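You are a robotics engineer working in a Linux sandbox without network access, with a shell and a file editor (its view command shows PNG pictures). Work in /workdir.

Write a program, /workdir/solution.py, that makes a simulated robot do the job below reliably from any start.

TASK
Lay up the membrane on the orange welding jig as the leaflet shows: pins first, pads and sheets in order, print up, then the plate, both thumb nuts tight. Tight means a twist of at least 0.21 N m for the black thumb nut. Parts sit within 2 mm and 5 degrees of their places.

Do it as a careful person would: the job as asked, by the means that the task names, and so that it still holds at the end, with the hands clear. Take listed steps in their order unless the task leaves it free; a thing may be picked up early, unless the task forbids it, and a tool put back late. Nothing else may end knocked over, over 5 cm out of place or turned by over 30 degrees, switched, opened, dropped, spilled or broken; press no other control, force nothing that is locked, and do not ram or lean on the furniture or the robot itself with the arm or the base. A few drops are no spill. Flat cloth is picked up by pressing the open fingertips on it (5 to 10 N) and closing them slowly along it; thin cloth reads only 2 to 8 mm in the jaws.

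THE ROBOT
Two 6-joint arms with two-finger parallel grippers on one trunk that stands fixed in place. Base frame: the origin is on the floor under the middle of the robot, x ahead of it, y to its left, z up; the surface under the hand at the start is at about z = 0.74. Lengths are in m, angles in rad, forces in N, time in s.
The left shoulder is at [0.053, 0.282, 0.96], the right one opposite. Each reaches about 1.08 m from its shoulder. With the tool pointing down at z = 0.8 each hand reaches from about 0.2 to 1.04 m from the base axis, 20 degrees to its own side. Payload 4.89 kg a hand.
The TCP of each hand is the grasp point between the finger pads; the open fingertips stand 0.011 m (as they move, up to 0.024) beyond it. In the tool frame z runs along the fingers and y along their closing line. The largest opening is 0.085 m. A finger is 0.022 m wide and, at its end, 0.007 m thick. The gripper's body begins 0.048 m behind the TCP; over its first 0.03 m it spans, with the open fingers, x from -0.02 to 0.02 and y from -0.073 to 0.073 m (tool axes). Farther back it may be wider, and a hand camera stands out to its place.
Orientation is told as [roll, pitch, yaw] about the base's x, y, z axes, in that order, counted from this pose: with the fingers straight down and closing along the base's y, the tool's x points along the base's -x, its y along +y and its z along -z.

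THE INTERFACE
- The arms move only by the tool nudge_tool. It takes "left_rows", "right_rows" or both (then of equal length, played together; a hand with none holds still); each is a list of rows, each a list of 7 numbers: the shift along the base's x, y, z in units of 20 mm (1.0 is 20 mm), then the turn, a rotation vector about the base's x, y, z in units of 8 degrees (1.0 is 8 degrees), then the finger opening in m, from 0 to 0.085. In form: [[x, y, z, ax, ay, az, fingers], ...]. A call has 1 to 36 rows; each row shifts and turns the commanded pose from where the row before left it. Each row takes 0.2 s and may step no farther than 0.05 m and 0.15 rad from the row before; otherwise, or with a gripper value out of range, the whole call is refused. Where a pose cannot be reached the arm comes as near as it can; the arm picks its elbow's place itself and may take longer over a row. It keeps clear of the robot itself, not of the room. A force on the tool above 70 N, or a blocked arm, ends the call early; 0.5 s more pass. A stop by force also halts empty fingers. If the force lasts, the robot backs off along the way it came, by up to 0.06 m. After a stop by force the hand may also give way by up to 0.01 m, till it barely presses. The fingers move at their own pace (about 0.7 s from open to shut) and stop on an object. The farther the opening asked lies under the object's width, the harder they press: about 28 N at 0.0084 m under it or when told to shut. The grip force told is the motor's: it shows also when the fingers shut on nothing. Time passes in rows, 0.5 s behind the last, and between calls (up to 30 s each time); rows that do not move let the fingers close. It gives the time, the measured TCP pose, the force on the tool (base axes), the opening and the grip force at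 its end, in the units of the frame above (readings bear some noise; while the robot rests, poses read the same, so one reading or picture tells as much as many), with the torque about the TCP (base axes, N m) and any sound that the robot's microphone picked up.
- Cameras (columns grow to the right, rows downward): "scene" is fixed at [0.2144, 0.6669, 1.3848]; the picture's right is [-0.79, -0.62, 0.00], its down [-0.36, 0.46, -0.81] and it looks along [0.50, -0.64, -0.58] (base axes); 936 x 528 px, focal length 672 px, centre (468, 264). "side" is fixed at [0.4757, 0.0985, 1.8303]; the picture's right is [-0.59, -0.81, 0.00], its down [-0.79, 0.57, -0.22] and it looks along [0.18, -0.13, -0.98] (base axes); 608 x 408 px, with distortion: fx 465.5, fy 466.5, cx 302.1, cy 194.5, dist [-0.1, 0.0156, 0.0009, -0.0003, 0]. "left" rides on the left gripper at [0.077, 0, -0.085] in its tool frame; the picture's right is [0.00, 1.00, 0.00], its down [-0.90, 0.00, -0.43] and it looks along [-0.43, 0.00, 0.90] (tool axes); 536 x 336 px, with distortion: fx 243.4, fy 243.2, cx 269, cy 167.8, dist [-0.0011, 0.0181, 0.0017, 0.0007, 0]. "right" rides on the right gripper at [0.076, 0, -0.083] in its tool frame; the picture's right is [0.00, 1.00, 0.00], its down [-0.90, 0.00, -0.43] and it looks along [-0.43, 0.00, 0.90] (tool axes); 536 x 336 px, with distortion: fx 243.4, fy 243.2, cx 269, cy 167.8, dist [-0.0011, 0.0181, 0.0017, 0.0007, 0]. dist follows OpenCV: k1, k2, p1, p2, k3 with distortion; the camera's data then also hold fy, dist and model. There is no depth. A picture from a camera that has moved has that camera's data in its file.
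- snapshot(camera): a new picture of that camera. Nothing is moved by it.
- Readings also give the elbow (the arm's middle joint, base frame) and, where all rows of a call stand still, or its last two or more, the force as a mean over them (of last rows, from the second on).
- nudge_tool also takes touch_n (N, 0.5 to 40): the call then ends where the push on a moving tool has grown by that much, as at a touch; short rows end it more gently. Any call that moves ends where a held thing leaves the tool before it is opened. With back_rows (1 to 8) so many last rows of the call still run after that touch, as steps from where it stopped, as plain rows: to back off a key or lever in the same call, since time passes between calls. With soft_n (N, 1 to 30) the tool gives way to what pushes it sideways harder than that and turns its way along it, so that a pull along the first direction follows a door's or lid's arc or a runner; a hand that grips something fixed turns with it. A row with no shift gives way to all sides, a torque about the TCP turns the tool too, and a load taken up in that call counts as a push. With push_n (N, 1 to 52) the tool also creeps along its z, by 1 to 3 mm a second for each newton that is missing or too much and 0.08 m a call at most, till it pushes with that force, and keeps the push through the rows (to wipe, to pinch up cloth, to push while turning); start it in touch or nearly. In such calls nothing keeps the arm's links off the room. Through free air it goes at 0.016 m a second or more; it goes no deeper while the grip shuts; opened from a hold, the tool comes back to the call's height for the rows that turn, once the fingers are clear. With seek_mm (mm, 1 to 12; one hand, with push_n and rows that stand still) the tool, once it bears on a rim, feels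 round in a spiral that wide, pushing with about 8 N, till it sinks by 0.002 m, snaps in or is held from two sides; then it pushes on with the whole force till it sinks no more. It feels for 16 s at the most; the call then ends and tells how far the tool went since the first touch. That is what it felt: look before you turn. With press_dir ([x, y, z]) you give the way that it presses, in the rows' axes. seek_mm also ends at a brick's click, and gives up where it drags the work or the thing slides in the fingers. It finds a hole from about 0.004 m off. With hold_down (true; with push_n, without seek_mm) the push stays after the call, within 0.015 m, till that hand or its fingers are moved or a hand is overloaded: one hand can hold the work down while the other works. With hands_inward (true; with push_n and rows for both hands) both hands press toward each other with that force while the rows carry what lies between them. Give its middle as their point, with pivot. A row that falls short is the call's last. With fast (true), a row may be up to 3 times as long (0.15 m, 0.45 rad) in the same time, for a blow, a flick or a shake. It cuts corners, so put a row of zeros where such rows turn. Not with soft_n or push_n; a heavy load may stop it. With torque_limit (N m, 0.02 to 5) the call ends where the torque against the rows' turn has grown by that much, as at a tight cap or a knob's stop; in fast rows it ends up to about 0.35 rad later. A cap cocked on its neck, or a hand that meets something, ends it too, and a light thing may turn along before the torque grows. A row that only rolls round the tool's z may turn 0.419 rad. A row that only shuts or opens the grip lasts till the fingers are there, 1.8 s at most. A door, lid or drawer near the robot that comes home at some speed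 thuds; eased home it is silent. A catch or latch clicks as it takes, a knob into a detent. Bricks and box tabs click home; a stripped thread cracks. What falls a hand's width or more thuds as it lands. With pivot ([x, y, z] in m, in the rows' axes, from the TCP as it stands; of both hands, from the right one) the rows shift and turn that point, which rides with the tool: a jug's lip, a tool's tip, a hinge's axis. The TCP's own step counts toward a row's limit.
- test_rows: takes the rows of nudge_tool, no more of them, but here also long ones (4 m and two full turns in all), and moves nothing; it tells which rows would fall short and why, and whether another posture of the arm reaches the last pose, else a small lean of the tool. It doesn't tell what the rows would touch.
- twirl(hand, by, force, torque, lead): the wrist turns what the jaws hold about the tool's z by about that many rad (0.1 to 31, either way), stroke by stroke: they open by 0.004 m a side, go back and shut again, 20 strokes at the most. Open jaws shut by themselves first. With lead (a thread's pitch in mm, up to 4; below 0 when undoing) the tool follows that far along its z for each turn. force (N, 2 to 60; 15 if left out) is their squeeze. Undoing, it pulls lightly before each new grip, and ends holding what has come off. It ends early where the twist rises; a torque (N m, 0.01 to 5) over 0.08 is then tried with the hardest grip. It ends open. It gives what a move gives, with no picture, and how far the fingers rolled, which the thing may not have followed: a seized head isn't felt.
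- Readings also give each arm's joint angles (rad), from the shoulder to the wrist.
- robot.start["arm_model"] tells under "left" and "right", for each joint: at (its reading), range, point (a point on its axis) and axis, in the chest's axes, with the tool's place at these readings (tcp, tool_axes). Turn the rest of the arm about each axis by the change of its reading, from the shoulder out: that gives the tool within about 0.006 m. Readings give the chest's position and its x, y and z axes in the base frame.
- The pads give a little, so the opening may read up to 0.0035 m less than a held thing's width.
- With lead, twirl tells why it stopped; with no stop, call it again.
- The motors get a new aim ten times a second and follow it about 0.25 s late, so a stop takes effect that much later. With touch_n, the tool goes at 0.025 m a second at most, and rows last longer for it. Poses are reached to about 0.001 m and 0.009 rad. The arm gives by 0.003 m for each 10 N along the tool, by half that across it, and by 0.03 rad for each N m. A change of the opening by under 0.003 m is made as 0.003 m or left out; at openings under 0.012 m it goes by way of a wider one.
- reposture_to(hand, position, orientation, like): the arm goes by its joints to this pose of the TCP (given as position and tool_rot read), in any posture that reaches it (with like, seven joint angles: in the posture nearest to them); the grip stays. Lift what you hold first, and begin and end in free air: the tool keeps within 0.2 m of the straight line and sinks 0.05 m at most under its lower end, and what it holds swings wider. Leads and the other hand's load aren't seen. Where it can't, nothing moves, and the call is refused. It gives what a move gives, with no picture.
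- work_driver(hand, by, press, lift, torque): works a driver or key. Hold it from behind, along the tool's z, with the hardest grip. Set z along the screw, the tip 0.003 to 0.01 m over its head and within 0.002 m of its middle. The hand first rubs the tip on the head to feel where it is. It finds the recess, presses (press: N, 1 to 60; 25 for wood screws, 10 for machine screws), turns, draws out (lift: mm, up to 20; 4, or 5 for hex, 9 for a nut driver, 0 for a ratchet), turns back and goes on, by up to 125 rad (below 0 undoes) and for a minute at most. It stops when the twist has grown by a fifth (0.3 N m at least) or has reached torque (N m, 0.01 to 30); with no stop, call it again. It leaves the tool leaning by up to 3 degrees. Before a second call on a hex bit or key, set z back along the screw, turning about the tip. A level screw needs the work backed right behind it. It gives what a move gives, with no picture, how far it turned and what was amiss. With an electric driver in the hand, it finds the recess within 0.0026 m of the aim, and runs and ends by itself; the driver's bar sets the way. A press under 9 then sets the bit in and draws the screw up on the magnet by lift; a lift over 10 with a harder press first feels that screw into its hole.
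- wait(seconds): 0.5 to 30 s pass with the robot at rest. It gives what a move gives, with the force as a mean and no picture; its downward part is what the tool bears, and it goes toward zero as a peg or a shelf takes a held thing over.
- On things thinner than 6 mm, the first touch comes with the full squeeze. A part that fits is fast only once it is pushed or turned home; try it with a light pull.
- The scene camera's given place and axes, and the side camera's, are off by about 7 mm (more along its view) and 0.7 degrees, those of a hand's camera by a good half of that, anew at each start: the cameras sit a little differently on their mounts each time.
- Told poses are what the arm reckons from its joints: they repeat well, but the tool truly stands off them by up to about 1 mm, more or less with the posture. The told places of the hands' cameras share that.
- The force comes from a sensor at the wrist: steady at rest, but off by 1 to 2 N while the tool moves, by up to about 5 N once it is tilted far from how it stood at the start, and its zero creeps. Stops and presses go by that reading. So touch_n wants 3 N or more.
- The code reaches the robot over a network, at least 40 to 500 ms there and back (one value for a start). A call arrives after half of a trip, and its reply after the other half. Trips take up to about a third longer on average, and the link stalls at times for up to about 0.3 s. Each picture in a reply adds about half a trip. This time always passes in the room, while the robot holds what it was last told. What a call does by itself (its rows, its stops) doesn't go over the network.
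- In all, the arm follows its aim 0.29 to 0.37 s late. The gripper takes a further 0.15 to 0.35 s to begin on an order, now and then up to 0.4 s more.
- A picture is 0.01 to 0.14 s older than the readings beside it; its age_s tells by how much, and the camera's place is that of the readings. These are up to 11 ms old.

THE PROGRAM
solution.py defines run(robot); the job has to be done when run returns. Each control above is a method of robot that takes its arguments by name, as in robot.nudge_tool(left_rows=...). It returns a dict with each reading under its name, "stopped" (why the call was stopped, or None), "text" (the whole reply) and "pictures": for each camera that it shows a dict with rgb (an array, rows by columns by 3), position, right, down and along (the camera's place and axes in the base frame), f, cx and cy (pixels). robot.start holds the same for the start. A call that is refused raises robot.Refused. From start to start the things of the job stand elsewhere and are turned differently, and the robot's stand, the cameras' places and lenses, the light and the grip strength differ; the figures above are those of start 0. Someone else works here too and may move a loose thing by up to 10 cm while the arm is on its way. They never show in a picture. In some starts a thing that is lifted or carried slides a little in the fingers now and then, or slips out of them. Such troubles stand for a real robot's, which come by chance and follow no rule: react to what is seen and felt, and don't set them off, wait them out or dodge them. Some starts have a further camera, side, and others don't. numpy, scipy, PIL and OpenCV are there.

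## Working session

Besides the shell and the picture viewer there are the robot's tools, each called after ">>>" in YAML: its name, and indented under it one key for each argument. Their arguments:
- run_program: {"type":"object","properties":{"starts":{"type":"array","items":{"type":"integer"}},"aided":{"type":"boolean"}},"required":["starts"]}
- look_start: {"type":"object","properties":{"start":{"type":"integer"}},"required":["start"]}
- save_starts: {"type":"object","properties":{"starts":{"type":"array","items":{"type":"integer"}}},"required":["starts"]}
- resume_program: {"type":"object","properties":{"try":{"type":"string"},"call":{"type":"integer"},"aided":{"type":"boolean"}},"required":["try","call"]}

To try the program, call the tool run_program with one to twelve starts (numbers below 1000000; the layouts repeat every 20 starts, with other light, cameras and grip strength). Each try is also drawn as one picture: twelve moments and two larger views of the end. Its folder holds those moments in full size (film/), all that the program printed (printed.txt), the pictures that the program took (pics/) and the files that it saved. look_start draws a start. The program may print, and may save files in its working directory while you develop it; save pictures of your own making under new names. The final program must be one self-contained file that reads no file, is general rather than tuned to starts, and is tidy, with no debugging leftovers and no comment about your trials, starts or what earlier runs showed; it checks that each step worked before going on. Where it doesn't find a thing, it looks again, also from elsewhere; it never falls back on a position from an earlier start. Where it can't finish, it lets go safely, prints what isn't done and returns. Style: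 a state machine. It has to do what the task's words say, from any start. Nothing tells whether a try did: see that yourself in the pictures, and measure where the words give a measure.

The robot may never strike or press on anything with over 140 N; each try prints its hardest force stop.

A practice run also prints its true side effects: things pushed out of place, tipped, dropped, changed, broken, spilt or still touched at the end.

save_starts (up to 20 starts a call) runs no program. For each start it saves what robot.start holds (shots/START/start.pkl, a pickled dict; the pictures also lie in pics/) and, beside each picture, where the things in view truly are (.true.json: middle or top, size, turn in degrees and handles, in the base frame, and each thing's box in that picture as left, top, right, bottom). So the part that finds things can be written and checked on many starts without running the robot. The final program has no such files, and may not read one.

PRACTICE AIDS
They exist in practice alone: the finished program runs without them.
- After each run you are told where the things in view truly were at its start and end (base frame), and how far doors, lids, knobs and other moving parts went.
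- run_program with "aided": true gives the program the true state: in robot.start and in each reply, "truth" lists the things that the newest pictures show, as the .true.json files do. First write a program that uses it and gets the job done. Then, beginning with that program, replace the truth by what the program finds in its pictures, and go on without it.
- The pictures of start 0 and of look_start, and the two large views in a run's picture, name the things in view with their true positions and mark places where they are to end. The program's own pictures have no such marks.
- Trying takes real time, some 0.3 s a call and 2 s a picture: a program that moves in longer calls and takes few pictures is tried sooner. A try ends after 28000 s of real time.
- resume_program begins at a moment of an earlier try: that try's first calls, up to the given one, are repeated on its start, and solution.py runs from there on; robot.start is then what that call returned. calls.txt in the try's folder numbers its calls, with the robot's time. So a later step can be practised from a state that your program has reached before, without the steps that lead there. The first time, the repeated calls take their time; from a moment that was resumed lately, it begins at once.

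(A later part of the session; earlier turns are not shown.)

>>> run_program:
  starts: [141,142,143,147,151,152,153,154,155,157]
  aided: true

```text
start 141: the program ran to its end; ended at 948 s after 462 calls; force stops 0; side effects: none; picture: runs/021_start141/film.png
truly, at the start (base frame, m): silicone pad middle [0.632, 0.314, 0.769], turned -89.0 degrees; green circuit sheet middle [0.714, -0.278, 0.768], turned -91.0 degrees; yellow spacer sheet middle [0.714, 0.31, 0.768], turned -89.0 degrees; white circuit sheet middle [0.55, -0.276, 0.768], turned -91.0 degrees; blue face sheet middle [0.55, 0.312, 0.768], turned -89.0 degrees; silicone pad middle [0.632, -0.28, 0.769], turned -91.0 degrees; pressure plate middle [0.76, 0.015, 0.744], turned -92.0 degrees; register pin middle [0.68, 0.059, 0.758], turned -90.0 degrees; register pin middle [0.702, 0.025, 0.754], turned 26.0 degrees; register pin middle [0.488, -0.024, 0.754], turned -21.0 degrees; black thumb nut middle [0.805, 0.235, 0.749], turned 113.0 degrees; black thumb nut middle [0.399, -0.318, 0.749], turned -126.0 degrees; keycap middle [0.567, 0.52, 0.751], turned -85.0 degrees
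truly, at the end (base frame, m): silicone pad middle [0.635, 0.033, 0.75], turned -92.0 degrees; green circuit sheet middle [0.283, 0.168, 0.74], turned -154.0 degrees; yellow spacer sheet middle [0.714, 0.31, 0.768], turned -89.0 degrees; white circuit sheet middle [0.55, -0.276, 0.768], turned -91.0 degrees; blue face sheet middle [0.55, 0.312, 0.768], turned -89.0 degrees; silicone pad middle [0.57, 0.018, 0.769], turned -90.0 degrees; pressure plate middle [0.76, 0.015, 0.744], turned -92.0 degrees; register pin middle [0.582, 0.099, 0.77], turned -110.0 degrees; register pin middle [0.558, 0.1, 0.77], turned 37.0 degrees; register pin middle [0.57, -0.064, 0.77], turned 147.0 degrees; black thumb nut middle [0.805, 0.235, 0.749], turned 113.0 degrees; black thumb nut middle [0.399, -0.318, 0.749], turned -126.0 degrees; keycap middle [0.567, 0.52, 0.751], turned -85.0 degrees; keycap middle [0.565, 0.574, 0.751], turned -91.0 degrees; keycap middle [0.614, 0.522, 0.751], turned -91.0 degrees; keycap middle [0.565, 0.624, 0.751], turned -93.0 degrees
[0] insert_pin: the left arm was stopped in row 10 (left hand): the held thing left the tool; the commanded pose i
[3] carry_layer: forced drop
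[4] carry_layer: forced drop
[4] inspect: the green is not where it seemed to be
[4] choose: no green is in sight
[4] inspect: the green is not where it seemed to be
[4] choose: no green is in sight
[4] choose: no green is in sight
[4] pick: the right arm was unable to reach its aim
[4] pick: the left arm was unable to reach its aim
[4] Not done: green, yellow, white, blue, pad, plate, nut, nut
steps 4 t 947 cpu 122 injected 2

start 142: the program ran to its end; ended at 1555 s after 918 calls; force stops 0; side effects: none; picture: runs/021_start142/film.png
truly, at the start (base frame, m): silicone pad middle [0.682, 0.264, 0.769], turned -89.0 degrees; green circuit sheet middle [0.764, -0.328, 0.768], turned -91.0 degrees; yellow spacer sheet middle [0.764, 0.26, 0.768], turned -89.0 degrees; white circuit sheet middle [0.6, -0.326, 0.768], turned -91.0 degrees; blue face sheet middle [0.6, 0.262, 0.768], turned -89.0 degrees; silicone pad middle [0.682, -0.33, 0.769], turned -91.0 degrees; pressure plate middle [0.795, -0.028, 0.744], turned -96.0 degrees; register pin middle [0.702, 0.048, 0.754], turned -34.0 degrees; register pin middle [0.73, -0.033, 0.758], turned -90.0 degrees; register pin middle [0.73, -0.075, 0.758], turned -90.0 degrees; black thumb nut middle [0.696, 0.1, 0.749], turned -16.0 degrees; black thumb nut middle [0.866, -0.348, 0.749], turned -119.0 degrees; keycap middle [0.664, 0.472, 0.751], turned -91.0 degrees; keycap middle [0.617, 0.47, 0.751], turned -85.0 degrees; keycap middle [0.715, 0.473, 0.751], turned -88.0 degrees; keycap middle [0.763, 0.471, 0.751], turned -88.0 degrees
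truly, at the end (base frame, m): silicone pad middle [0.679, -0.054, 0.752], turned -94.0 degrees; green circuit sheet middle [0.621, -0.032, 0.771], turned -90.0 degrees; yellow spacer sheet middle [0.621, -0.032, 0.772], turned -90.0 degrees; white circuit sheet middle [0.62, -0.033, 0.773], turned -90.0 degrees; blue face sheet middle [0.621, -0.032, 0.774], turned -90.0 degrees; silicone pad middle [0.62, -0.033, 0.769], turned -90.0 degrees; pressure plate middle [0.795, -0.028, 0.744], turned -96.0 degrees; register pin middle [0.632, 0.05, 0.77], turned -44.0 degrees; register pin middle [0.608, 0.05, 0.77], turned -80.0 degrees; register pin middle [0.62, -0.115, 0.771], turned -121.0 degrees; black thumb nut middle [0.696, 0.1, 0.749], turned -16.0 degrees; black thumb nut middle [0.866, -0.348, 0.749], turned -119.0 degrees; keycap middle [0.617, 0.47, 0.751], turned -85.0 degrees; keycap middle [0.615, 0.524, 0.751], turned -91.0 degrees; keycap middle [0.615, 0.574, 0.751], turned -93.0 degrees; keycap middle [0.664, 0.472, 0.751], turned -91.0 degrees
[3] carry_layer: forced drop
[4] carry_layer: forced drop
[4] find_edge: the right arm was unable to reach its aim
[4] find_edge: the right arm was unable to reach its aim
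[5] carry_layer: forced drop
[6] carry_layer: forced drop
[7] carry_layer: forced drop
[8] Not done: pad, plate, nut, nut
steps 8 t 1555 cpu 196 injected 5

start 143: the program ran to its end; ended at 977 s after 525 calls; force stops 1, the hardest at 70 N; side effects: none; picture: runs/021_start143/film.png
truly, at the start (base frame, m): silicone pad middle [0.832, 0.264, 0.769], turned -89.0 degrees; green circuit sheet middle [0.914, -0.328, 0.768], turned -91.0 degrees; yellow spacer sheet middle [0.914, 0.26, 0.768], turned -89.0 degrees; white circuit sheet middle [0.75, -0.326, 0.768], turned -91.0 degrees; blue face sheet middle [0.75, 0.262, 0.768], turned -89.0 degrees; silicone pad middle [0.832, -0.33, 0.769], turned -91.0 degrees; pressure plate middle [0.942, -0.02, 0.744], turned -89.0 degrees; register pin middle [0.646, 0.213, 0.754], turned -141.0 degrees; register pin middle [0.88, -0.033, 0.758], turned -90.0 degrees; register pin middle [0.838, -0.031, 0.754], turned 79.0 degrees; black thumb nut middle [0.684, 0.133, 0.749], turned -27.0 degrees; black thumb nut middle [0.628, -0.017, 0.749], turned -55.0 degrees
truly, at the end (base frame, m): silicone pad middle [0.77, -0.032, 0.776], turned -90.0 degrees; green circuit sheet middle [0.77, -0.032, 0.771], turned -90.0 degrees; yellow spacer sheet middle [0.77, -0.032, 0.772], turned -90.0 degrees; white circuit sheet middle [0.77, -0.032, 0.773], turned -90.0 degrees; blue face sheet middle [0.77, -0.032, 0.774], turned -90.0 degrees; silicone pad middle [0.77, -0.033, 0.769], turned -90.0 degrees; pressure plate middle [0.77, -0.032, 0.782], turned -90.0 degrees; register pin middle [0.758, 0.049, 0.77], turned -141.0 degrees; register pin middle [0.782, 0.049, 0.77], turned 50.0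 degrees; register pin middle [0.77, -0.115, 0.771], turned 140.0 degrees; black thumb nut middle [0.684, 0.133, 0.749], turned -27.0 degrees; black thumb nut middle [0.626, -0.018, 0.749], turned -57.0 degrees; keycap middle [0.767, 0.47, 0.751], turned -85.0 degrees; keycap middle [0.765, 0.524, 0.751], turned -91.0 degrees; keycap middle [0.765, 0.574, 0.751], turned -93.0 degrees; keycap middle [0.766, 0.623, 0.751], turned -90.0 degrees
[5] carry_layer: forced drop
[6] carry_layer: forced drop
[9] carry_layer: forced drop
[10] Not done: nut, nut
steps 10 t 977 cpu 132 injected 3

start 147: the program ran to its end; ended at 813 s after 494 calls; force stops 0; side effects: none; picture: runs/021_start147/film.png
truly, at the start (base frame, m): silicone pad middle [0.732, 0.314, 0.769], turned -89.0 degrees; green circuit sheet middle [0.814, -0.278, 0.768], turned -91.0 degrees; yellow spacer sheet middle [0.814, 0.31, 0.768], turned -89.0 degrees; white circuit sheet middle [0.65, -0.276, 0.768], turned -91.0 degrees; blue face sheet middle [0.65, 0.312, 0.768], turned -89.0 degrees; silicone pad middle [0.732, -0.28, 0.769], turned -91.0 degrees; pressure plate middle [0.86, 0.017, 0.744], turned -91.0 degrees; register pin middle [0.797, 0.129, 0.754], turned 156.0 degrees; register pin middle [0.78, 0.017, 0.758], turned -90.0 degrees; register pin middle [0.766, -0.085, 0.754], turned 175.0 degrees; black thumb nut middle [0.485, 0.358, 0.749], turned -142.0 degrees; black thumb nut middle [0.804, -0.067, 0.749], turned 179.0 degrees; keycap middle [0.667, 0.52, 0.751], turned -85.0 degrees; keycap middle [0.714, 0.522, 0.751], turned -91.0 degrees; keycap middle [0.765, 0.523, 0.751], turned -88.0 degrees; keycap middle [0.665, 0.574, 0.751], turned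 -91.0 degrees
truly, at the end (base frame, m): silicone pad middle [0.67, 0.017, 0.769], turned -90.0 degrees; green circuit sheet middle [0.577, 0.0, 0.743], turned -93.0 degrees; yellow spacer sheet middle [0.814, 0.31, 0.768], turned -89.0 degrees; white circuit sheet middle [0.65, -0.276, 0.768], turned -91.0 degrees; blue face sheet middle [0.65, 0.312, 0.768], turned -89.0 degrees; silicone pad middle [0.567, 0.0, 0.741], turned -82.0 degrees; pressure plate middle [0.86, 0.017, 0.744], turned -91.0 degrees; register pin middle [0.658, 0.099, 0.77], turned 176.0 degrees; register pin middle [0.682, 0.099, 0.77], turned -19.0 degrees; register pin middle [0.67, -0.065, 0.77], turned -134.0 degrees; black thumb nut middle [0.485, 0.358, 0.749], turned -142.0 degrees; black thumb nut middle [0.804, -0.067, 0.749], turned 179.0 degrees; keycap middle [0.667, 0.52, 0.751], turned -85.0 degrees; keycap middle [0.665, 0.574, 0.751], turned -91.0 degrees; keycap middle [0.665, 0.624, 0.751], turned -93.0 degrees; keycap middle [0.714, 0.522, 0.751], turned -91.0 degrees
[3] carry_layer: forced drop
[4] carry_layer: forced drop
[4] Not done: green, yellow, white, blue, pad, plate, nut, nut
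steps 4 t 813 cpu 125 injected 2

start 151: the program ran to its end; ended at 1152 s after 625 calls; force stops 0; side effects: none; picture: runs/021_start151/film.png
truly, at the start (base frame, m): silicone pad middle [0.682, 0.264, 0.769], turned -89.0 degrees; green circuit sheet middle [0.764, -0.328, 0.768], turned -91.0 degrees; yellow spacer sheet middle [0.764, 0.26, 0.768], turned -89.0 degrees; white circuit sheet middle [0.6, -0.326, 0.768], turned -91.0 degrees; blue face sheet middle [0.6, 0.262, 0.768], turned -89.0 degrees; silicone pad middle [0.682, -0.33, 0.769], turned -91.0 degrees; pressure plate middle [0.819, -0.046, 0.744], turned -89.0 degrees; register pin middle [0.707, -0.005, 0.754], turned 176.0 degrees; register pin middle [0.73, -0.033, 0.758], turned -90.0 degrees; register pin middle [0.728, -0.171, 0.754], turned 133.0 degrees; black thumb nut middle [0.745, 0.064, 0.749], turned 159.0 degrees; black thumb nut middle [0.86, -0.262, 0.749], turned -48.0 degrees; keycap middle [0.617, 0.47, 0.751], turned -85.0 degrees; keycap middle [0.664, 0.472, 0.751], turned -91.0 degrees; keycap middle [0.715, 0.473, 0.751], turned -88.0 degrees; keycap middle [0.615, 0.524, 0.751], turned -91.0 degrees
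truly, at the end (base frame, m): silicone pad middle [0.62, -0.033, 0.769], turned -90.0 degrees; green circuit sheet middle [0.62, -0.033, 0.771], turned -90.0 degrees; yellow spacer sheet middle [0.62, -0.033, 0.772], turned -90.0 degrees; white circuit sheet middle [0.62, -0.033, 0.773], turned -90.0 degrees; blue face sheet middle [0.62, -0.033, 0.774], turned -90.0 degrees; silicone pad middle [0.62, -0.033, 0.776], turned -90.0 degrees; pressure plate middle [0.62, -0.033, 0.782], turned -90.0 degrees; register pin middle [0.608, 0.049, 0.77], turned -174.0 degrees; register pin middle [0.632, 0.049, 0.771], turned -111.0 degrees; register pin middle [0.62, -0.115, 0.771], turned 175.0 degrees; black thumb nut middle [0.745, 0.064, 0.749], turned 159.0 degrees; black thumb nut middle [0.86, -0.262, 0.749], turned -48.0 degrees; keycap middle [0.617, 0.47, 0.751], turned -85.0 degrees; keycap middle [0.615, 0.524, 0.751], turned -91.0 degrees; keycap middle [0.615, 0.574, 0.751], turned -93.0 degrees; keycap middle [0.664, 0.472, 0.751], turned -91.0 degrees
[1] insert_pin: the right arm was stopped in row 10 (right hand): the held thing left the tool; the commanded pose
[5] carry_layer: forced drop
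[8] carry_layer: forced drop
[9] carry_layer: forced drop
[9] carry_layer: the left arm was stopped in row 6 (left hand): the held thing left the tool; the commanded pose i
[9] pick: the plate is not in the jaws
[9] lay_layer: the plate is not in the jaws
[10] Not done: nut, nut
steps 10 t 1152 cpu 153 injected 3

start 152: the program ran to its end; ended at 1110 s after 709 calls; force stops 0; side effects: none; picture: runs/021_start152/film.png
truly, at the start (base frame, m): silicone pad middle [0.682, 0.314, 0.769], turned -89.0 degrees; green circuit sheet middle [0.764, -0.278, 0.768], turned -91.0 degrees; yellow spacer sheet middle [0.764, 0.31, 0.768], turned -89.0 degrees; white circuit sheet middle [0.6, -0.276, 0.768], turned -91.0 degrees; blue face sheet middle [0.6, 0.312, 0.768], turned -89.0 degrees; silicone pad middle [0.682, -0.28, 0.769], turned -91.0 degrees; pressure plate middle [0.8, 0.025, 0.744], turned -97.0 degrees; register pin middle [0.431, 0.272, 0.754], turned -3.0 degrees; register pin middle [0.73, 0.017, 0.758], turned -90.0 degrees; register pin middle [0.844, -0.155, 0.754], turned 142.0 degrees; black thumb nut middle [0.488, 0.147, 0.749], turned 98.0 degrees; black thumb nut middle [0.856, -0.26, 0.749], turned -121.0 degrees; keycap middle [0.617, 0.52, 0.751], turned -85.0 degrees; keycap middle [0.664, 0.522, 0.751], turned -91.0 degrees
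truly, at the end (base frame, m): silicone pad middle [0.706, 0.058, 0.75], turned -90.0 degrees; green circuit sheet middle [0.62, 0.017, 0.771], turned -90.0 degrees; yellow spacer sheet middle [0.62, 0.018, 0.772], turned -90.0 degrees; white circuit sheet middle [0.62, 0.017, 0.773], turned -90.0 degrees; blue face sheet middle [0.62, 0.017, 0.774], turned -90.0 degrees; silicone pad middle [0.62, 0.018, 0.769], turned -90.0 degrees; pressure plate middle [0.8, 0.025, 0.744], turned -97.0 degrees; register pin middle [0.608, 0.1, 0.771], turned 26.0 degrees; register pin middle [0.62, -0.064, 0.77], turned -145.0 degrees; black thumb nut middle [0.488, 0.147, 0.749], turned 98.0 degrees; black thumb nut middle [0.856, -0.26, 0.749], turned -121.0 degrees; keycap middle [0.617, 0.52, 0.751], turned -85.0 degrees; keycap middle [0.615, 0.574, 0.751], turned -91.0 degrees; keycap middle [0.664, 0.522, 0.751], turned -91.0 degrees; keycap middle [0.615, 0.624, 0.751], turned -93.0 degrees; keycap middle [0.666, 0.573, 0.751], turned -94.0 degrees
[3] carry_layer: forced drop
[3] carry_layer: the right arm was stopped in row 9 (right hand): the held thing left the tool; the commanded pose
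[6] carry_layer: forced drop
[8] Not done: pad, plate, nut, nut
steps 8 t 1110 cpu 170 injected 2

start 153: the program ran to its end; ended at 701 s after 416 calls; force stops 0; side effects: none; picture: runs/021_start153/film.png
truly, at the start (base frame, m): silicone pad middle [0.732, 0.414, 0.769], turned -89.0 degrees; green circuit sheet middle [0.814, -0.178, 0.768], turned -91.0 degrees; yellow spacer sheet middle [0.814, 0.41, 0.768], turned -89.0 degrees; white circuit sheet middle [0.65, -0.176, 0.768], turned -91.0 degrees; blue face sheet middle [0.65, 0.412, 0.768], turned -89.0 degrees; silicone pad middle [0.732, -0.18, 0.769], turned -91.0 degrees; pressure plate middle [0.85, 0.093, 0.744], turned -89.0 degrees; register pin middle [0.499, 0.307, 0.754], turned 111.0 degrees; register pin middle [0.78, 0.117, 0.758], turned -90.0 degrees; register pin middle [0.511, -0.07, 0.754], turned -85.0 degrees; black thumb nut middle [0.566, 0.258, 0.749], turned -86.0 degrees; black thumb nut middle [0.539, -0.184, 0.749], turned 33.0 degrees; keycap middle [0.714, 0.622, 0.751], turned -91.0 degrees; keycap middle [0.667, 0.62, 0.751], turned -85.0 degrees; keycap middle [0.765, 0.623, 0.751], turned -88.0 degrees; keycap middle [0.813, 0.621, 0.751], turned -88.0 degrees
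truly, at the end (base frame, m): silicone pad middle [0.67, 0.117, 0.769], turned -90.0 degrees; green circuit sheet middle [0.67, 0.118, 0.771], turned -90.0 degrees; yellow spacer sheet middle [0.67, 0.117, 0.772], turned -90.0 degrees; white circuit sheet middle [0.589, 0.183, 0.748], turned -97.0 degrees; blue face sheet middle [0.65, 0.412, 0.768], turned -89.0 degrees; silicone pad middle [0.736, 0.12, 0.751], turned -94.0 degrees; pressure plate middle [0.85, 0.093, 0.744], turned -89.0 degrees; register pin middle [0.658, 0.2, 0.77], turned 142.0 degrees; register pin middle [0.682, 0.199, 0.77], turned -120.0 degrees; register pin middle [0.67, 0.035, 0.77], turned -131.0 degrees; black thumb nut middle [0.557, 0.256, 0.749], turned -86.0 degrees; black thumb nut middle [0.539, -0.184, 0.749], turned 33.0 degrees; keycap middle [0.667, 0.62, 0.751], turned -85.0 degrees; keycap middle [0.665, 0.674, 0.751], turned -91.0 degrees; keycap middle [0.714, 0.622, 0.751], turned -91.0 degrees; keycap middle [0.665, 0.724, 0.751], turned -93.0 degrees
[3] carry_layer: forced drop
[4] carry_layer: forced drop
[6] carry_layer: forced drop
[6] find_edge: the left arm was unable to reach its aim
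[6] find_edge: the left arm was unable to reach its aim
[6] find_edge: the left arm was unable to reach its aim
[6] find_edge: the left arm was unable to reach its aim
[6] find_edge: the left arm was unable to reach its aim
[6] find_edge: the left arm was unable to reach its aim
[6] find_edge: the left arm was unable to reach its aim
[6] find_edge: the left arm was unable to reach its aim
[6] Not done: white, blue, pad, plate, nut, nut
steps 6 t 701 cpu 96 injected 3

start 154: the program ran to its end; ended at 1551 s after 817 calls; force stops 1, the hardest at 70 N; side effects: none; picture: runs/021_start154/film.png
truly, at the start (base frame, m): silicone pad middle [0.732, 0.264, 0.769], turned -89.0 degrees; green circuit sheet middle [0.814, -0.328, 0.768], turned -91.0 degrees; yellow spacer sheet middle [0.814, 0.26, 0.768], turned -89.0 degrees; white circuit sheet middle [0.65, -0.326, 0.768], turned -91.0 degrees; blue face sheet middle [0.65, 0.262, 0.768], turned -89.0 degrees; silicone pad middle [0.732, -0.33, 0.769], turned -91.0 degrees; pressure plate middle [0.856, -0.101, 0.744], turned -89.0 degrees; register pin middle [0.855, 0.053, 0.754], turned 121.0 degrees; register pin middle [0.78, -0.033, 0.758], turned -90.0 degrees; register pin middle [0.789, -0.153, 0.754], turned 159.0 degrees; black thumb nut middle [0.931, 0.215, 0.749], turned 44.0 degrees; black thumb nut middle [0.909, -0.324, 0.749], turned -80.0 degrees
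truly, at the end (base frame, m): silicone pad middle [0.67, -0.033, 0.769], turned -90.0 degrees; green circuit sheet middle [0.671, -0.032, 0.771], turned -90.0 degrees; yellow spacer sheet middle [0.67, -0.032, 0.772], turned -90.0 degrees; white circuit sheet middle [0.67, -0.032, 0.773], turned -90.0 degrees; blue face sheet middle [0.67, -0.032, 0.774], turned -90.0 degrees; silicone pad middle [0.736, -0.07, 0.751], turned -84.0 degrees; pressure plate middle [0.856, -0.101, 0.744], turned -89.0 degrees; register pin middle [0.658, 0.049, 0.77], turned -166.0 degrees; register pin middle [0.682, 0.049, 0.77], turned -29.0 degrees; register pin middle [0.67, -0.114, 0.77], turned -142.0 degrees; black thumb nut middle [0.931, 0.215, 0.749], turned 44.0 degrees; black thumb nut middle [0.909, -0.324, 0.749], turned -80.0 degrees; keycap middle [0.667, 0.47, 0.751], turned -85.0 degrees; keycap middle [0.665, 0.524, 0.751], turned -91.0 degrees; keycap middle [0.665, 0.574, 0.751], turned -93.0 degrees; keycap middle [0.714, 0.472, 0.751], turned -91.0 degrees
[3] carry_layer: forced drop
[4] carry_layer: forced drop
[6] carry_layer: forced drop
[7] carry_layer: forced drop
[8] Not done: pad, plate, nut, nut
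steps 8 t 1550 cpu 196 injected 4

start 155: the program ran to its end; ended at 1366 s after 702 calls; force stops 0; side effects: none; picture: runs/021_start155/film.png
truly, at the start (base frame, m): silicone pad middle [0.782, 0.364, 0.769], turned -89.0 degrees; green circuit sheet middle [0.864, -0.228, 0.768], turned -91.0 degrees; yellow spacer sheet middle [0.864, 0.36, 0.768], turned -89.0 degrees; white circuit sheet middle [0.7, -0.226, 0.768], turned -91.0 degrees; blue face sheet middle [0.7, 0.362, 0.768], turned -89.0 degrees; silicone pad middle [0.782, -0.23, 0.769], turned -91.0 degrees; pressure plate middle [0.892, 0.069, 0.744], turned -88.0 degrees; register pin middle [0.657, 0.196, 0.754], turned -70.0 degrees; register pin middle [0.83, 0.067, 0.758], turned -90.0 degrees; register pin middle [0.645, -0.098, 0.754], turned -112.0 degrees; black thumb nut middle [0.959, 0.379, 0.749], turned -171.0 degrees; black thumb nut middle [0.584, -0.021, 0.749], turned -18.0 degrees; keycap middle [0.717, 0.57, 0.751], turned -85.0 degrees; keycap middle [0.764, 0.572, 0.751], turned -91.0 degrees; keycap middle [0.715, 0.624, 0.751], turned -91.0 degrees; keycap middle [0.815, 0.573, 0.751], turned -88.0 degrees
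truly, at the end (base frame, m): silicone pad middle [0.72, 0.067, 0.769], turned -90.0 degrees; green circuit sheet middle [0.641, 0.125, 0.747], turned -90.0 degrees; yellow spacer sheet middle [0.864, 0.36, 0.768], turned -89.0 degrees; white circuit sheet middle [0.7, -0.226, 0.768], turned -91.0 degrees; blue face sheet middle [0.7, 0.362, 0.768], turned -89.0 degrees; silicone pad middle [0.788, 0.097, 0.753], turned -83.0 degrees; pressure plate middle [0.892, 0.069, 0.744], turned -88.0 degrees; register pin middle [0.708, 0.149, 0.77], turned -90.0 degrees; register pin middle [0.732, 0.149, 0.77], turned -110.0 degrees; register pin middle [0.72, -0.015, 0.77], turned 72.0 degrees; black thumb nut middle [0.959, 0.379, 0.749], turned -171.0 degrees; black thumb nut middle [0.584, -0.021, 0.749], turned -18.0 degrees; keycap middle [0.717, 0.57, 0.751], turned -85.0 degrees; keycap middle [0.715, 0.624, 0.751], turned -91.0 degrees; keycap middle [0.715, 0.674, 0.751], turned -93.0 degrees; keycap middle [0.764, 0.572, 0.751], turned -91.0 degrees
[0] insert_pin: the left arm was stopped in row 9 (left hand): the held thing left the tool; the commanded pose is
[2] insert_pin: the left arm was stopped in row 3 (left hand): the held thing left the tool; the commanded pose is
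[2] set_down: the right arm was stopped in row 7 (right hand): the held thing left the tool; the commanded pose is
[3] carry_layer: forced drop
[4] carry_layer: forced drop
[4] Not done: green, yellow, white, blue, pad, plate, nut, nut
steps 4 t 1366 cpu 229 injected 2

start 157: the program ran to its end; ended at 1338 s after 815 calls; force stops 0; side effects: none; picture: runs/021_start157/film.png
truly, at the start (base frame, m): silicone pad middle [0.682, 0.264, 0.769], turned -89.0 degrees; green circuit sheet middle [0.764, -0.328, 0.768], turned -91.0 degrees; yellow spacer sheet middle [0.764, 0.26, 0.768], turned -89.0 degrees; white circuit sheet middle [0.6, -0.326, 0.768], turned -91.0 degrees; blue face sheet middle [0.6, 0.262, 0.768], turned -89.0 degrees; silicone pad middle [0.682, -0.33, 0.769], turned -91.0 degrees; pressure plate middle [0.804, -0.035, 0.744], turned -93.0 degrees; register pin middle [0.73, 0.009, 0.758], turned -90.0 degrees; register pin middle [0.73, -0.033, 0.758], turned -90.0 degrees; register pin middle [0.73, -0.075, 0.758], turned -90.0 degrees; black thumb nut middle [0.715, 0.055, 0.749], turned -72.0 degrees; black thumb nut middle [0.495, -0.226, 0.749], turned 2.0 degrees; keycap middle [0.617, 0.471, 0.751], turned -85.0 degrees; keycap middle [0.664, 0.472, 0.751], turned -91.0 degrees; keycap middle [0.715, 0.473, 0.751], turned -88.0 degrees; keycap middle [0.615, 0.524, 0.751], turned -91.0 degrees
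truly, at the end (base frame, m): silicone pad middle [0.62, -0.033, 0.769], turned -90.0 degrees; green circuit sheet middle [0.62, -0.032, 0.771], turned -90.0 degrees; yellow spacer sheet middle [0.62, -0.032, 0.772], turned -90.0 degrees; white circuit sheet middle [0.62, -0.032, 0.773], turned -90.0 degrees; blue face sheet middle [0.62, -0.032, 0.774], turned -90.0 degrees; silicone pad middle [0.476, 0.078, 0.741], turned -102.0 degrees; pressure plate middle [0.804, -0.035, 0.744], turned -93.0 degrees; register pin middle [0.632, 0.049, 0.77], turned -79.0 degrees; register pin middle [0.608, 0.05, 0.77], turned -40.0 degrees; register pin middle [0.62, -0.115, 0.77], turned -121.0 degrees; black thumb nut middle [0.716, 0.056, 0.749], turned -72.0 degrees; black thumb nut middle [0.495, -0.226, 0.749], turned 2.0 degrees; keycap middle [0.617, 0.471, 0.751], turned -85.0 degrees; keycap middle [0.664, 0.472, 0.751], turned -91.0 degrees; keycap tray middle [0.69, 0.547, 0.745], turned -90.0 degrees; keycap middle [0.713, 0.521, 0.751], turned -87.0 degrees
[3] carry_layer: forced drop
[4] carry_layer: forced drop
[4] find_edge: the right arm was unable to reach its aim
[4] find_edge: the right arm was unable to reach its aim
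[5] carry_layer: forced drop
[8] carry_layer: forced drop
[8] Not done: pad, plate, nut, nut
steps 8 t 1338 cpu 198 injected 4
```

```bash
cd /workdir; for s in 141 142 143 147; do echo "#### $s"; grep -E "INJECT|TROUBLE|EXC|slid to|NO GRIP|  parts \[|passed its limit" runs/021_start$s/log.txt | sed 's/cpu.*//; s/missing \[\]//' | cut -c1-200 | tail -n +2 | head -48; done
```

```text
#### 141
!! TROUBLE insert_pin the left arm was stopped in row 10 (left hand): the held thing left the tool; the commanded pose is now the measured one
   parts ['pin [ 0.6755 -0.0796  0.7453] tilt 90 yaw 90 truth [0.674, -0.08, 0.745] yaw 90.0 tilt 90 err [1.5 0.4 0.3]']  
!! INJECT pad at [0.061 0.013 0.075]
   parts ['pad [0.635  0.034  0.7517] tilt 18 yaw -2 truth [0.635, 0.033, 0.75] yaw -92.0 tilt 17 err [-0.   1.   1.7]']  
!! INJECT green at [-0.106  0.028  0.075]
   parts ['pad [0.6348 0.0335 0.7509] tilt 18 yaw -2 truth [0.635, 0.033, 0.75] yaw -92.0 tilt 17 err [-0.2  0.5  0.9]', 'green [0.4614 0.046  0.7412] tilt 1 yaw -2 truth [0.462, 0.046, 0.74] yaw -93.
   plan green [0.4614 0.046  0.7412] tilt 1 yaw -2 NO GRIP truth [0.462, 0.046, 0.74] yaw -93.0 tilt 0 err [-0.6  0.   1.2] 
   slid to green [0.3539 0.1169 0.7412] tilt 1 yaw -64 edge 0.237
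   parts ['pad [0.6348 0.0335 0.7509] tilt 18 yaw -2 truth [0.635, 0.033, 0.75] yaw -92.0 tilt 17 err [-0.2  0.5  0.9]', 'green [0.3641 0.1025 0.7424] tilt 1 yaw -66 truth [0.365, 0.102, 0.74] yaw -15
   plan green [0.3641 0.1025 0.7424] tilt 1 yaw -66 NO GRIP truth [0.365, 0.102, 0.74] yaw -156.0 tilt 0 err [-0.9  0.5  2.4] 
   slid to green [0.2668 0.1727 0.7424] tilt 1 yaw -66 edge 0.237
   parts ['pad [0.6348 0.0335 0.7509] tilt 18 yaw -2 truth [0.635, 0.033, 0.75] yaw -92.0 tilt 17 err [-0.2  0.5  0.9]', 'green [0.2668 0.1727 0.7424] tilt 1 yaw -66 truth [0.283, 0.168, 0.74] yaw -15
!! TROUBLE inspect the green is not where it seemed to be
   parts ['pad [0.6348 0.0335 0.7509] tilt 18 yaw -2 truth [0.635, 0.033, 0.75] yaw -92.0 tilt 17 err [-0.2  0.5  0.9]'] missing ['green'] 
   parts ['yellow [0.7138 0.3114 0.7691] tilt 0 yaw 1', 'blue [0.5494 0.3132 0.7693] tilt 0 yaw 1', 'white [ 0.5497 -0.2759  0.7693] tilt 0 yaw -1', 'plate [0.7592 0.0153 0.7444] tilt 0 yaw -2', 'nut 
!! TROUBLE choose no green is in sight
   parts []
   parts ['pad [0.6347 0.0335 0.7509] tilt 18 yaw -2 truth [0.635, 0.033, 0.75] yaw -92.0 tilt 17 err [-0.3  0.5  0.9]', 'green [0.282  0.1689 0.7394] tilt 1 yaw -64 truth [0.283, 0.168, 0.74] yaw -15
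!! TROUBLE inspect the green is not where it seemed to be
   parts ['pad [0.6347 0.0335 0.7509] tilt 18 yaw -2 truth [0.635, 0.033, 0.75] yaw -92.0 tilt 17 err [-0.3  0.5  0.9]'] missing ['green'] 
   parts ['yellow [0.714  0.3113 0.7691] tilt 0 yaw 1', 'blue [0.5498 0.3133 0.769 ] tilt 0 yaw 1', 'white [ 0.5495 -0.276   0.7694] tilt 0 yaw -1', 'plate [0.7592 0.0153 0.7444] tilt 0 yaw -2', 'nut 
!! TROUBLE choose no green is in sight
   parts []
   parts ['pad [0.6345 0.0334 0.751 ] tilt 18 yaw -2 truth [0.635, 0.033, 0.75] yaw -92.0 tilt 17 err [-0.5  0.4  1. ]'] missing ['green'] 
   parts ['yellow [0.7138 0.3116 0.7687] tilt 0 yaw 1', 'blue [0.5495 0.3134 0.7689] tilt 0 yaw 1', 'white [ 0.5497 -0.2758  0.7692] tilt 0 yaw -1', 'plate [0.7591 0.0153 0.7441] tilt 0 yaw -2', 'nut 
!! TROUBLE choose no green is in sight
   parts []
   parts ['pad [0.6353 0.0339 0.7508] tilt 18 yaw -2 truth [0.635, 0.033, 0.75] yaw -92.0 tilt 17 err [0.3 0.9 0.8]', 'green [0.2827 0.1698 0.7396] tilt 1 yaw -64 truth [0.283, 0.168, 0.74] yaw -154.0
!! TROUBLE pick the right arm was unable to reach its aim
   parts ['pad [0.6353 0.0339 0.7508] tilt 18 yaw -2 truth [0.635, 0.033, 0.75] yaw -92.0 tilt 17 err [0.3 0.9 0.8]', 'green [0.2826 0.1681 0.7419] tilt 0 yaw -64 truth [0.283, 0.168, 0.74] yaw -154.0
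!! TROUBLE pick the left arm was unable to reach its aim
#### 142
!! INJECT pad at [ 0.058 -0.018  0.075]
   parts ['pad [ 0.6784 -0.0535  0.7527] tilt 19 yaw -4 truth [0.679, -0.054, 0.752] yaw -94.0 tilt 19 err [-0.6  0.5  0.7]']  
!! INJECT green at [-0.071 -0.057  0.075]
   parts ['pad [ 0.678  -0.0542  0.7521] tilt 19 yaw -4 truth [0.679, -0.054, 0.752] yaw -94.0 tilt 19 err [-1.  -0.2  0.1]', 'green [ 0.536  -0.0887  0.7406] tilt 1 yaw 2 truth [0.537, -0.088, 0.74] 
   plan green [ 0.536  -0.0887  0.7406] tilt 1 yaw 2 NO GRIP truth [0.537, -0.088, 0.74] yaw -88.0 tilt 0 err [-1.  -0.7  0.6] 
!! TROUBLE find_edge the right arm was unable to reach its aim
   parts ['pad [ 0.6779 -0.0543  0.752 ] tilt 19 yaw -4 truth [0.679, -0.054, 0.752] yaw -94.0 tilt 19 err [-1.1 -0.3  0. ]', 'green [ 0.5359 -0.0887  0.7408] tilt 1 yaw 2 truth [0.537, -0.088, 0.74] 
   plan green [ 0.5359 -0.0887  0.7408] tilt 1 yaw 2 NO GRIP truth [0.537, -0.088, 0.74] yaw -88.0 tilt 0 err [-1.1 -0.7  0.8] 
!! TROUBLE find_edge the right arm was unable to reach its aim
   parts ['pad [ 0.6784 -0.0541  0.7519] tilt 20 yaw -4 truth [0.679, -0.054, 0.752] yaw -94.0 tilt 19 err [-0.6 -0.1 -0.1]', 'green [ 0.5359 -0.0887  0.7409] tilt 1 yaw 2 truth [0.537, -0.088, 0.74] 
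   plan green [ 0.5359 -0.0887  0.7409] tilt 1 yaw 2 NO GRIP truth [0.537, -0.088, 0.74] yaw -88.0 tilt 0 err [-1.1 -0.7  0.9] 
   slid to green [0.4062 0.0359 0.7409] tilt 1 yaw -90 edge 0.277
   parts ['pad [ 0.6784 -0.0541  0.7519] tilt 20 yaw -4 truth [0.679, -0.054, 0.752] yaw -94.0 tilt 19 err [-0.6 -0.1 -0.1]', 'green [0.4104 0.0171 0.741 ] tilt 0 yaw -92 truth [0.411, 0.018, 0.74] ya
   plan green [0.4104 0.0171 0.741 ] tilt 0 yaw -92 NO GRIP truth [0.411, 0.018, 0.74] yaw 178.0 tilt 0 err [-0.6 -0.9  1. ] 
   slid to green [ 0.3087 -0.0367  0.741 ] tilt 0 yaw -92 edge 0.277
   parts ['pad [ 0.6784 -0.0541  0.7519] tilt 20 yaw -4 truth [0.679, -0.054, 0.752] yaw -94.0 tilt 19 err [-0.6 -0.1 -0.1]', 'green [ 0.3141 -0.033   0.7411] tilt 0 yaw -93 truth [0.315, -0.032, 0.74
!! INJECT yellow at [-0.064 -0.04   0.075]
   parts ['pad [ 0.6785 -0.0536  0.7526] tilt 19 yaw -4 truth [0.679, -0.054, 0.752] yaw -94.0 tilt 19 err [-0.5  0.4  0.6]', 'yellow [ 0.5262 -0.0711  0.7409] tilt 0 yaw -2 truth [0.527, -0.071, 0.74
   plan yellow [ 0.5262 -0.0711  0.7409] tilt 0 yaw -2 NO GRIP truth [0.527, -0.071, 0.74] yaw -92.0 tilt 0 err [-0.8 -0.1  0.9] 
   slid to yellow [0.4048 0.0531 0.7409] tilt 0 yaw -90 edge 0.277
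   parts ['pad [ 0.6785 -0.0536  0.7526] tilt 19 yaw -4 truth [0.679, -0.054, 0.752] yaw -94.0 tilt 19 err [-0.5  0.4  0.6]', 'yellow [0.4043 0.0328 0.741 ] tilt 0 yaw -91 truth [0.405, 0.033, 0.74] y
   plan yellow [0.4043 0.0328 0.741 ] tilt 0 yaw -91 NO GRIP truth [0.405, 0.033, 0.74] yaw 179.0 tilt 0 err [-0.7 -0.2  1. ] 
   slid to yellow [ 0.308  -0.0202  0.741 ] tilt 0 yaw -91 edge 0.277
   parts ['pad [ 0.6785 -0.0536  0.7526] tilt 19 yaw -4 truth [0.679, -0.054, 0.752] yaw -94.0 tilt 19 err [-0.5  0.4  0.6]', 'yellow [ 0.3149 -0.018   0.7409] tilt 1 yaw -92 truth [0.315, -0.018, 0.7
!! INJECT white at [-0.105  0.028  0.075]
   parts ['pad [ 0.6782 -0.0544  0.7522] tilt 20 yaw -4 truth [0.679, -0.054, 0.752] yaw -94.0 tilt 19 err [-0.8 -0.4  0.2]', 'white [ 0.5129 -0.0049  0.7406] tilt 1 yaw 2 truth [0.514, -0.004, 0.74] 
   plan white [ 0.5129 -0.0049  0.7406] tilt 1 yaw 2 NO GRIP truth [0.514, -0.004, 0.74] yaw -88.0 tilt 0 err [-1.1 -0.9  0.6] 
   slid to white [ 0.3978 -0.0904  0.7406] tilt 1 yaw 72 edge 0.277
   parts ['pad [ 0.6782 -0.0544  0.7522] tilt 20 yaw -4 truth [0.679, -0.054, 0.752] yaw -94.0 tilt 19 err [-0.8 -0.4  0.2]', 'white [ 0.4009 -0.0728  0.7412] tilt 0 yaw 75 truth [0.402, -0.072, 0.74]
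   plan white [ 0.4009 -0.0728  0.7412] tilt 0 yaw 75 NO GRIP truth [0.402, -0.072, 0.74] yaw -15.0 tilt 0 err [-1.1 -0.8  1.2] 
   slid to white [ 0.3089 -0.0489  0.7412] tilt 0 yaw 75 edge 0.277
   parts ['pad [ 0.6782 -0.0544  0.7522] tilt 20 yaw -4 truth [0.679, -0.054, 0.752] yaw -94.0 tilt 19 err [-0.8 -0.4  0.2]', 'white [ 0.3153 -0.0491  0.7412] tilt 0 yaw 75 truth [0.316, -0.049, 0.74]
!! INJECT blue at [-0.042 -0.034  0.075]
   parts ['pad [ 0.6785 -0.0535  0.7525] tilt 19 yaw -4 truth [0.679, -0.054, 0.752] yaw -94.0 tilt 19 err [-0.5  0.5  0.5]', 'blue [ 0.508  -0.0679  0.7408] tilt 1 yaw -7 truth [0.508, -0.068, 0.74] 
   plan blue [ 0.508  -0.0679  0.7408] tilt 1 yaw -7 NO GRIP truth [0.508, -0.068, 0.74] yaw -97.0 tilt 0 err [0.  0.1 0.8] 
   slid to blue [0.4006 0.0324 0.7408] tilt 1 yaw -79 edge 0.277
   parts ['pad [ 0.6785 -0.0535  0.7525] tilt 19 yaw -4 truth [0.679, -0.054, 0.752] yaw -94.0 tilt 19 err [-0.5  0.5  0.5]', 'blue [0.4024 0.0167 0.7407] tilt 1 yaw -83 truth [0.403, 0.016, 0.74] yaw
   plan blue [0.4024 0.0167 0.7407] tilt 1 yaw -83 NO GRIP truth [0.403, 0.016, 0.74] yaw -173.0 tilt 0 err [-0.6  0.7  0.7] 
   slid to blue [0.3082 0.0046 0.7407] tilt 1 yaw -83 edge 0.277
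   parts ['pad [ 0.6785 -0.0535  0.7525] tilt 19 yaw -4 truth [0.679, -0.054, 0.752] yaw -94.0 tilt 19 err [-0.5  0.5  0.5]', 'blue [0.3151 0.0049 0.7404] tilt 1 yaw -83 truth [0.315, 0.005, 0.74] yaw
   plan pad [ 0.6785 -0.0535  0.7525] tilt 19 yaw -4 NO GRIP truth [0.679, -0.054, 0.752] yaw -94.0 tilt 19 err [-0.5  0.5  0.5] 
   slid to pad [ 0.6772 -0.0734  0.7525] tilt 19 yaw -4 edge 0.277
   parts ['pad [ 0.6777 -0.0542  0.7525] tilt 19 yaw -4 truth [0.679, -0.054, 0.752] yaw -94.0 tilt 19 err [-1.3 -0.2  0.5]']  
   plan pad [ 0.6777 -0.0542  0.7525] tilt 19 yaw -4 NO GRIP truth [0.679, -0.054, 0.752] yaw -94.0 tilt 19 err [-1.3 -0.2  0.5] 
   slid to pad [ 0.6764 -0.0742  0.7525] tilt 19 yaw -4 edge 0.277
   parts ['pad [ 0.6777 -0.0543  0.7524] tilt 19 yaw -4 truth [0.679, -0.054, 0.752] yaw -94.0 tilt 19 err [-1.3 -0.3  0.4]']  
   plan pad [ 0.6777 -0.0543  0.7524] tilt 19 yaw -4 NO GRIP truth [0.679, -0.054, 0.752] yaw -94.0 tilt 19 err [-1.3 -0.3  0.4] 
   slid to pad [ 0.6764 -0.0743  0.7524] tilt 19 yaw -4 edge 0.277
#### 143
!! INJECT yellow at [-0.076  0.011  0.075]
   parts ['yellow [ 0.6853 -0.0177  0.7475] tilt 10 yaw -5 truth [0.686, -0.018, 0.747] yaw -95.0 tilt 11 err [-0.7  0.3  0.5]']  
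   plan yellow [ 0.6853 -0.0177  0.7475] tilt 10 yaw -5 NO GRIP truth [0.686, -0.018, 0.747] yaw -95.0 tilt 11 err [-0.7  0.3  0.5] 
   496 r nudge_tool n=4 {'push_n': 8} p=[0.6852, -0.0166, 0.7729] rot=[0.005, -0.004, -0.084] F=[0.0, -0.5, 0.3] T=[0.06, 0.04, -0.01] w=0.0 25.2 stops so far: 1, the hardest at 70 N | stopped in row 
   slid to yellow [ 0.6607 -0.3117  0.7475] tilt 10 yaw -5 edge 0.435
   parts ['yellow [ 0.6657 -0.2875  0.7405] tilt 1 yaw -3 truth [0.666, -0.288, 0.74] yaw -93.0 tilt 0 err [-0.3  0.5  0.5]']  
   plan yellow [ 0.6657 -0.2875  0.7405] tilt 1 yaw -3 NO GRIP truth [0.666, -0.288, 0.74] yaw -93.0 tilt 0 err [-0.3  0.5  0.5] 
   slid to yellow [ 0.5559 -0.2069  0.7405] tilt 1 yaw -69 edge 0.435
   parts ['yellow [ 0.5621 -0.221   0.7407] tilt 0 yaw -72 truth [0.563, -0.221, 0.74] yaw -162.0 tilt 0 err [-0.9 -0.   0.7]']  
   plan yellow [ 0.5621 -0.221   0.7407] tilt 0 yaw -72 NO GRIP truth [0.563, -0.221, 0.74] yaw -162.0 tilt 0 err [-0.9 -0.   0.7] 
   slid to yellow [ 0.4661 -0.1334  0.7407] tilt 0 yaw -72 edge 0.435
   parts ['yellow [ 0.4739 -0.1364  0.7405] tilt 0 yaw -70 truth [0.475, -0.136, 0.74] yaw -160.0 tilt 0 err [-1.1 -0.4  0.5]']  
!! INJECT white at [-0.079 -0.041  0.075]
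   parts ['white [ 0.6818 -0.0754  0.748 ] tilt 8 yaw 13 truth [0.683, -0.075, 0.748] yaw -77.0 tilt 8 err [-1.2 -0.4  0. ]']  
!! INJECT plate at [0.074 0.058 0.075]
   parts ['plate [0.8456 0.0252 0.7558] tilt 2 yaw 8 truth [0.846, 0.025, 0.756] yaw -82.0 tilt 1 err [-0.4  0.2 -0.2]']  
#### 147
!! INJECT pad at [-0.105 -0.018  0.075]
   parts ['pad [0.5673 0.0003 0.7423] tilt 1 yaw 8 truth [0.567, 0.0, 0.741] yaw -82.0 tilt 0 err [0.3 0.3 1.3]']  
!! INJECT green at [-0.087  0.002  0.075]
   parts ['pad [0.5672 0.0002 0.7427] tilt 1 yaw 8 truth [0.567, 0.0, 0.741] yaw -82.0 tilt 0 err [0.2 0.2 1.7]', 'green [0.5866 0.0188 0.7491] tilt 8 yaw -6 truth [0.586, 0.018, 0.748] yaw -96.0 tilt
   plan green [0.5866 0.0188 0.7491] tilt 8 yaw -6 NO GRIP truth [0.586, 0.018, 0.748] yaw -96.0 tilt 8 err [0.6 0.8 1.1] 
   slid to green [ 0.583  -0.016   0.7491] tilt 8 yaw -6 edge 0.335
   parts ['green [ 0.585  -0.0006  0.7489] tilt 8 yaw -6 truth [0.584, -0.001, 0.748] yaw -96.0 tilt 8 err [1.  0.4 0.9]'] missing ['pad'] 
   plan green [ 0.5841 -0.0016  0.7475] tilt 9 yaw -6 NO GRIP truth [0.584, -0.001, 0.748] yaw -96.0 tilt 8 err [ 0.1 -0.6 -0.5] 
   plan green [ 0.5841 -0.0016  0.7475] tilt 9 yaw -6 NO GRIP truth [0.584, -0.001, 0.748] yaw -96.0 tilt 8 err [ 0.1 -0.6 -0.5] 
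   slid to green [0.473  0.1234 0.7475] tilt 9 yaw -90 edge 0.335
   parts ['green [ 0.576  -0.0011  0.7438] tilt 1 yaw -3 truth [0.577, 0.0, 0.743] yaw -93.0 tilt 0 err [-1.  -1.1  0.8]'] missing ['pad'] 
   plan green [ 0.576  -0.0011  0.7438] tilt 1 yaw -3 NO GRIP truth [0.577, 0.0, 0.743] yaw -93.0 tilt 0 err [-1.  -1.1  0.8] 
   slid to green [ 0.5739 -0.0361  0.7438] tilt 1 yaw -3 edge 0.335
   parts ['green [ 0.5768 -0.0003  0.7434] tilt 1 yaw -3 truth [0.577, 0.0, 0.743] yaw -93.0 tilt 0 err [-0.2 -0.3  0.4]'] missing ['pad'] 
   plan green [ 0.5768 -0.0003  0.7434] tilt 1 yaw -3 NO GRIP truth [0.577, 0.0, 0.743] yaw -93.0 tilt 0 err [-0.2 -0.3  0.4] 
   slid to green [ 0.5747 -0.0353  0.7434] tilt 1 yaw -3 edge 0.335
   parts ['green [ 0.5768 -0.0004  0.7433] tilt 1 yaw -3 truth [0.577, 0.0, 0.743] yaw -93.0 tilt 0 err [-0.2 -0.4  0.3]'] missing ['pad'] 
   plan green [ 0.5768 -0.0004  0.7433] tilt 1 yaw -3 NO GRIP truth [0.577, 0.0, 0.743] yaw -93.0 tilt 0 err [-0.2 -0.4  0.3] 
   slid to green [ 0.5747 -0.0354  0.7433] tilt 1 yaw -3 edge 0.335
   parts ['green [ 0.5768 -0.0005  0.743 ] tilt 1 yaw -3 truth [0.577, 0.0, 0.743] yaw -93.0 tilt 0 err [-0.2 -0.5  0. ]'] missing ['pad'] 
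   plan green [ 0.5768 -0.0005  0.743 ] tilt 1 yaw -3 NO GRIP truth [0.577, 0.0, 0.743] yaw -93.0 tilt 0 err [-0.2 -0.5  0. ] 
   slid to green [ 0.5747 -0.0354  0.743 ] tilt 1 yaw -3 edge 0.335
   parts ['green [ 0.5768 -0.0004  0.7432] tilt 1 yaw -3 truth [0.577, 0.0, 0.743] yaw -93.0 tilt 0 err [-0.2 -0.4  0.2]'] missing ['pad'] 
   plan green [ 0.5768 -0.0004  0.7432] tilt 1 yaw -3 NO GRIP truth [0.577, 0.0, 0.743] yaw -93.0 tilt 0 err [-0.2 -0.4  0.2] 
   slid to green [ 0.5747 -0.0353  0.7432] tilt 1 yaw -3 edge 0.335
   parts ['green [ 0.5768 -0.0004  0.7433] tilt 1 yaw -3 truth [0.577, 0.0, 0.743] yaw -93.0 tilt 0 err [-0.2 -0.4  0.3]'] missing ['pad'] 
   plan green [ 0.5768 -0.0004  0.7433] tilt 1 yaw -3 NO GRIP truth [0.577, 0.0, 0.743] yaw -93.0 tilt 0 err [-0.2 -0.4  0.3] 
   slid to green [ 0.5747 -0.0353  0.7433] tilt 1 yaw -3 edge 0.335
   parts ['green [ 0.5768 -0.0004  0.7431] tilt 1 yaw -3 truth [0.577, 0.0, 0.743] yaw -93.0 tilt 0 err [-0.2 -0.4  0.1]'] missing ['pad'] 
   plan green [ 0.5768 -0.0004  0.7431] tilt 1 yaw -3 NO GRIP truth [0.577, 0.0, 0.743] yaw -93.0 tilt 0 err [-0.2 -0.4  0.1] 
   slid to green [ 0.5748 -0.0353  0.7431] tilt 1 yaw -3 edge 0.335
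   parts ['green [ 0.5769 -0.0004  0.7433] tilt 1 yaw -3 truth [0.577, 0.0, 0.743] yaw -93.0 tilt 0 err [-0.1 -0.4  0.3]'] missing ['pad'] 
   plan green [ 0.5769 -0.0004  0.7433] tilt 1 yaw -3 NO GRIP truth [0.577, 0.0, 0.743] yaw -93.0 tilt 0 err [-0.1 -0.4  0.3] 
   slid to green [ 0.5748 -0.0353  0.7433] tilt 1 yaw -3 edge 0.335
   parts ['green [ 0.5768 -0.0004  0.7432] tilt 1 yaw -3 truth [0.577, 0.0, 0.743] yaw -93.0 tilt 0 err [-0.2 -0.4  0.2]'] missing ['pad'] 
   plan green [ 0.5768 -0.0004  0.7432] tilt 1 yaw -3 NO GRIP truth [0.577, 0.0, 0.743] yaw -93.0 tilt 0 err [-0.2 -0.4  0.2] 
   slid to green [ 0.5747 -0.0353  0.7432] tilt 1 yaw -3 edge 0.335
   parts ['green [ 0.5768 -0.0005  0.7429] tilt 1 yaw -3 truth [0.577, 0.0, 0.743] yaw -93.0 tilt 0 err [-0.2 -0.5 -0.1]'] missing ['pad'] 
   plan green [ 0.5768 -0.0005  0.7429] tilt 1 yaw -3 NO GRIP truth [0.577, 0.0, 0.743] yaw -93.0 tilt 0 err [-0.2 -0.5 -0.1] 
   slid to green [ 0.5747 -0.0355  0.7429] tilt 1 yaw -3 edge 0.335
   parts ['green [ 0.5769 -0.0004  0.743 ] tilt 1 yaw -3 truth [0.577, 0.0, 0.743] yaw -93.0 tilt 0 err [-0.1 -0.4  0. ]'] missing ['pad'] 
   plan green [ 0.5769 -0.0004  0.743 ] tilt 1 yaw -3 NO GRIP truth [0.577, 0.0, 0.743] yaw -93.0 tilt 0 err [-0.1 -0.4  0. ] 
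   slid to green [ 0.5748 -0.0354  0.743 ] tilt 1 yaw -3 edge 0.335
   parts ['green [ 0.5768 -0.0003  0.7432] tilt 1 yaw -3 truth [0.577, 0.0, 0.743] yaw -93.0 tilt 0 err [-0.2 -0.3  0.2]'] missing ['pad'] 
   plan green [ 0.5768 -0.0003  0.7432] tilt 1 yaw -3 NO GRIP truth [0.577, 0.0, 0.743] yaw -93.0 tilt 0 err [-0.2 -0.3  0.2] 
   slid to green [ 0.5747 -0.0353  0.7432] tilt 1 yaw -3 edge 0.335
   parts ['green [ 0.5768 -0.0004  0.7431] tilt 1 yaw -3 truth [0.577, 0.0, 0.743] yaw -93.0 tilt 0 err [-0.2 -0.4  0.1]'] missing ['pad'] 
```

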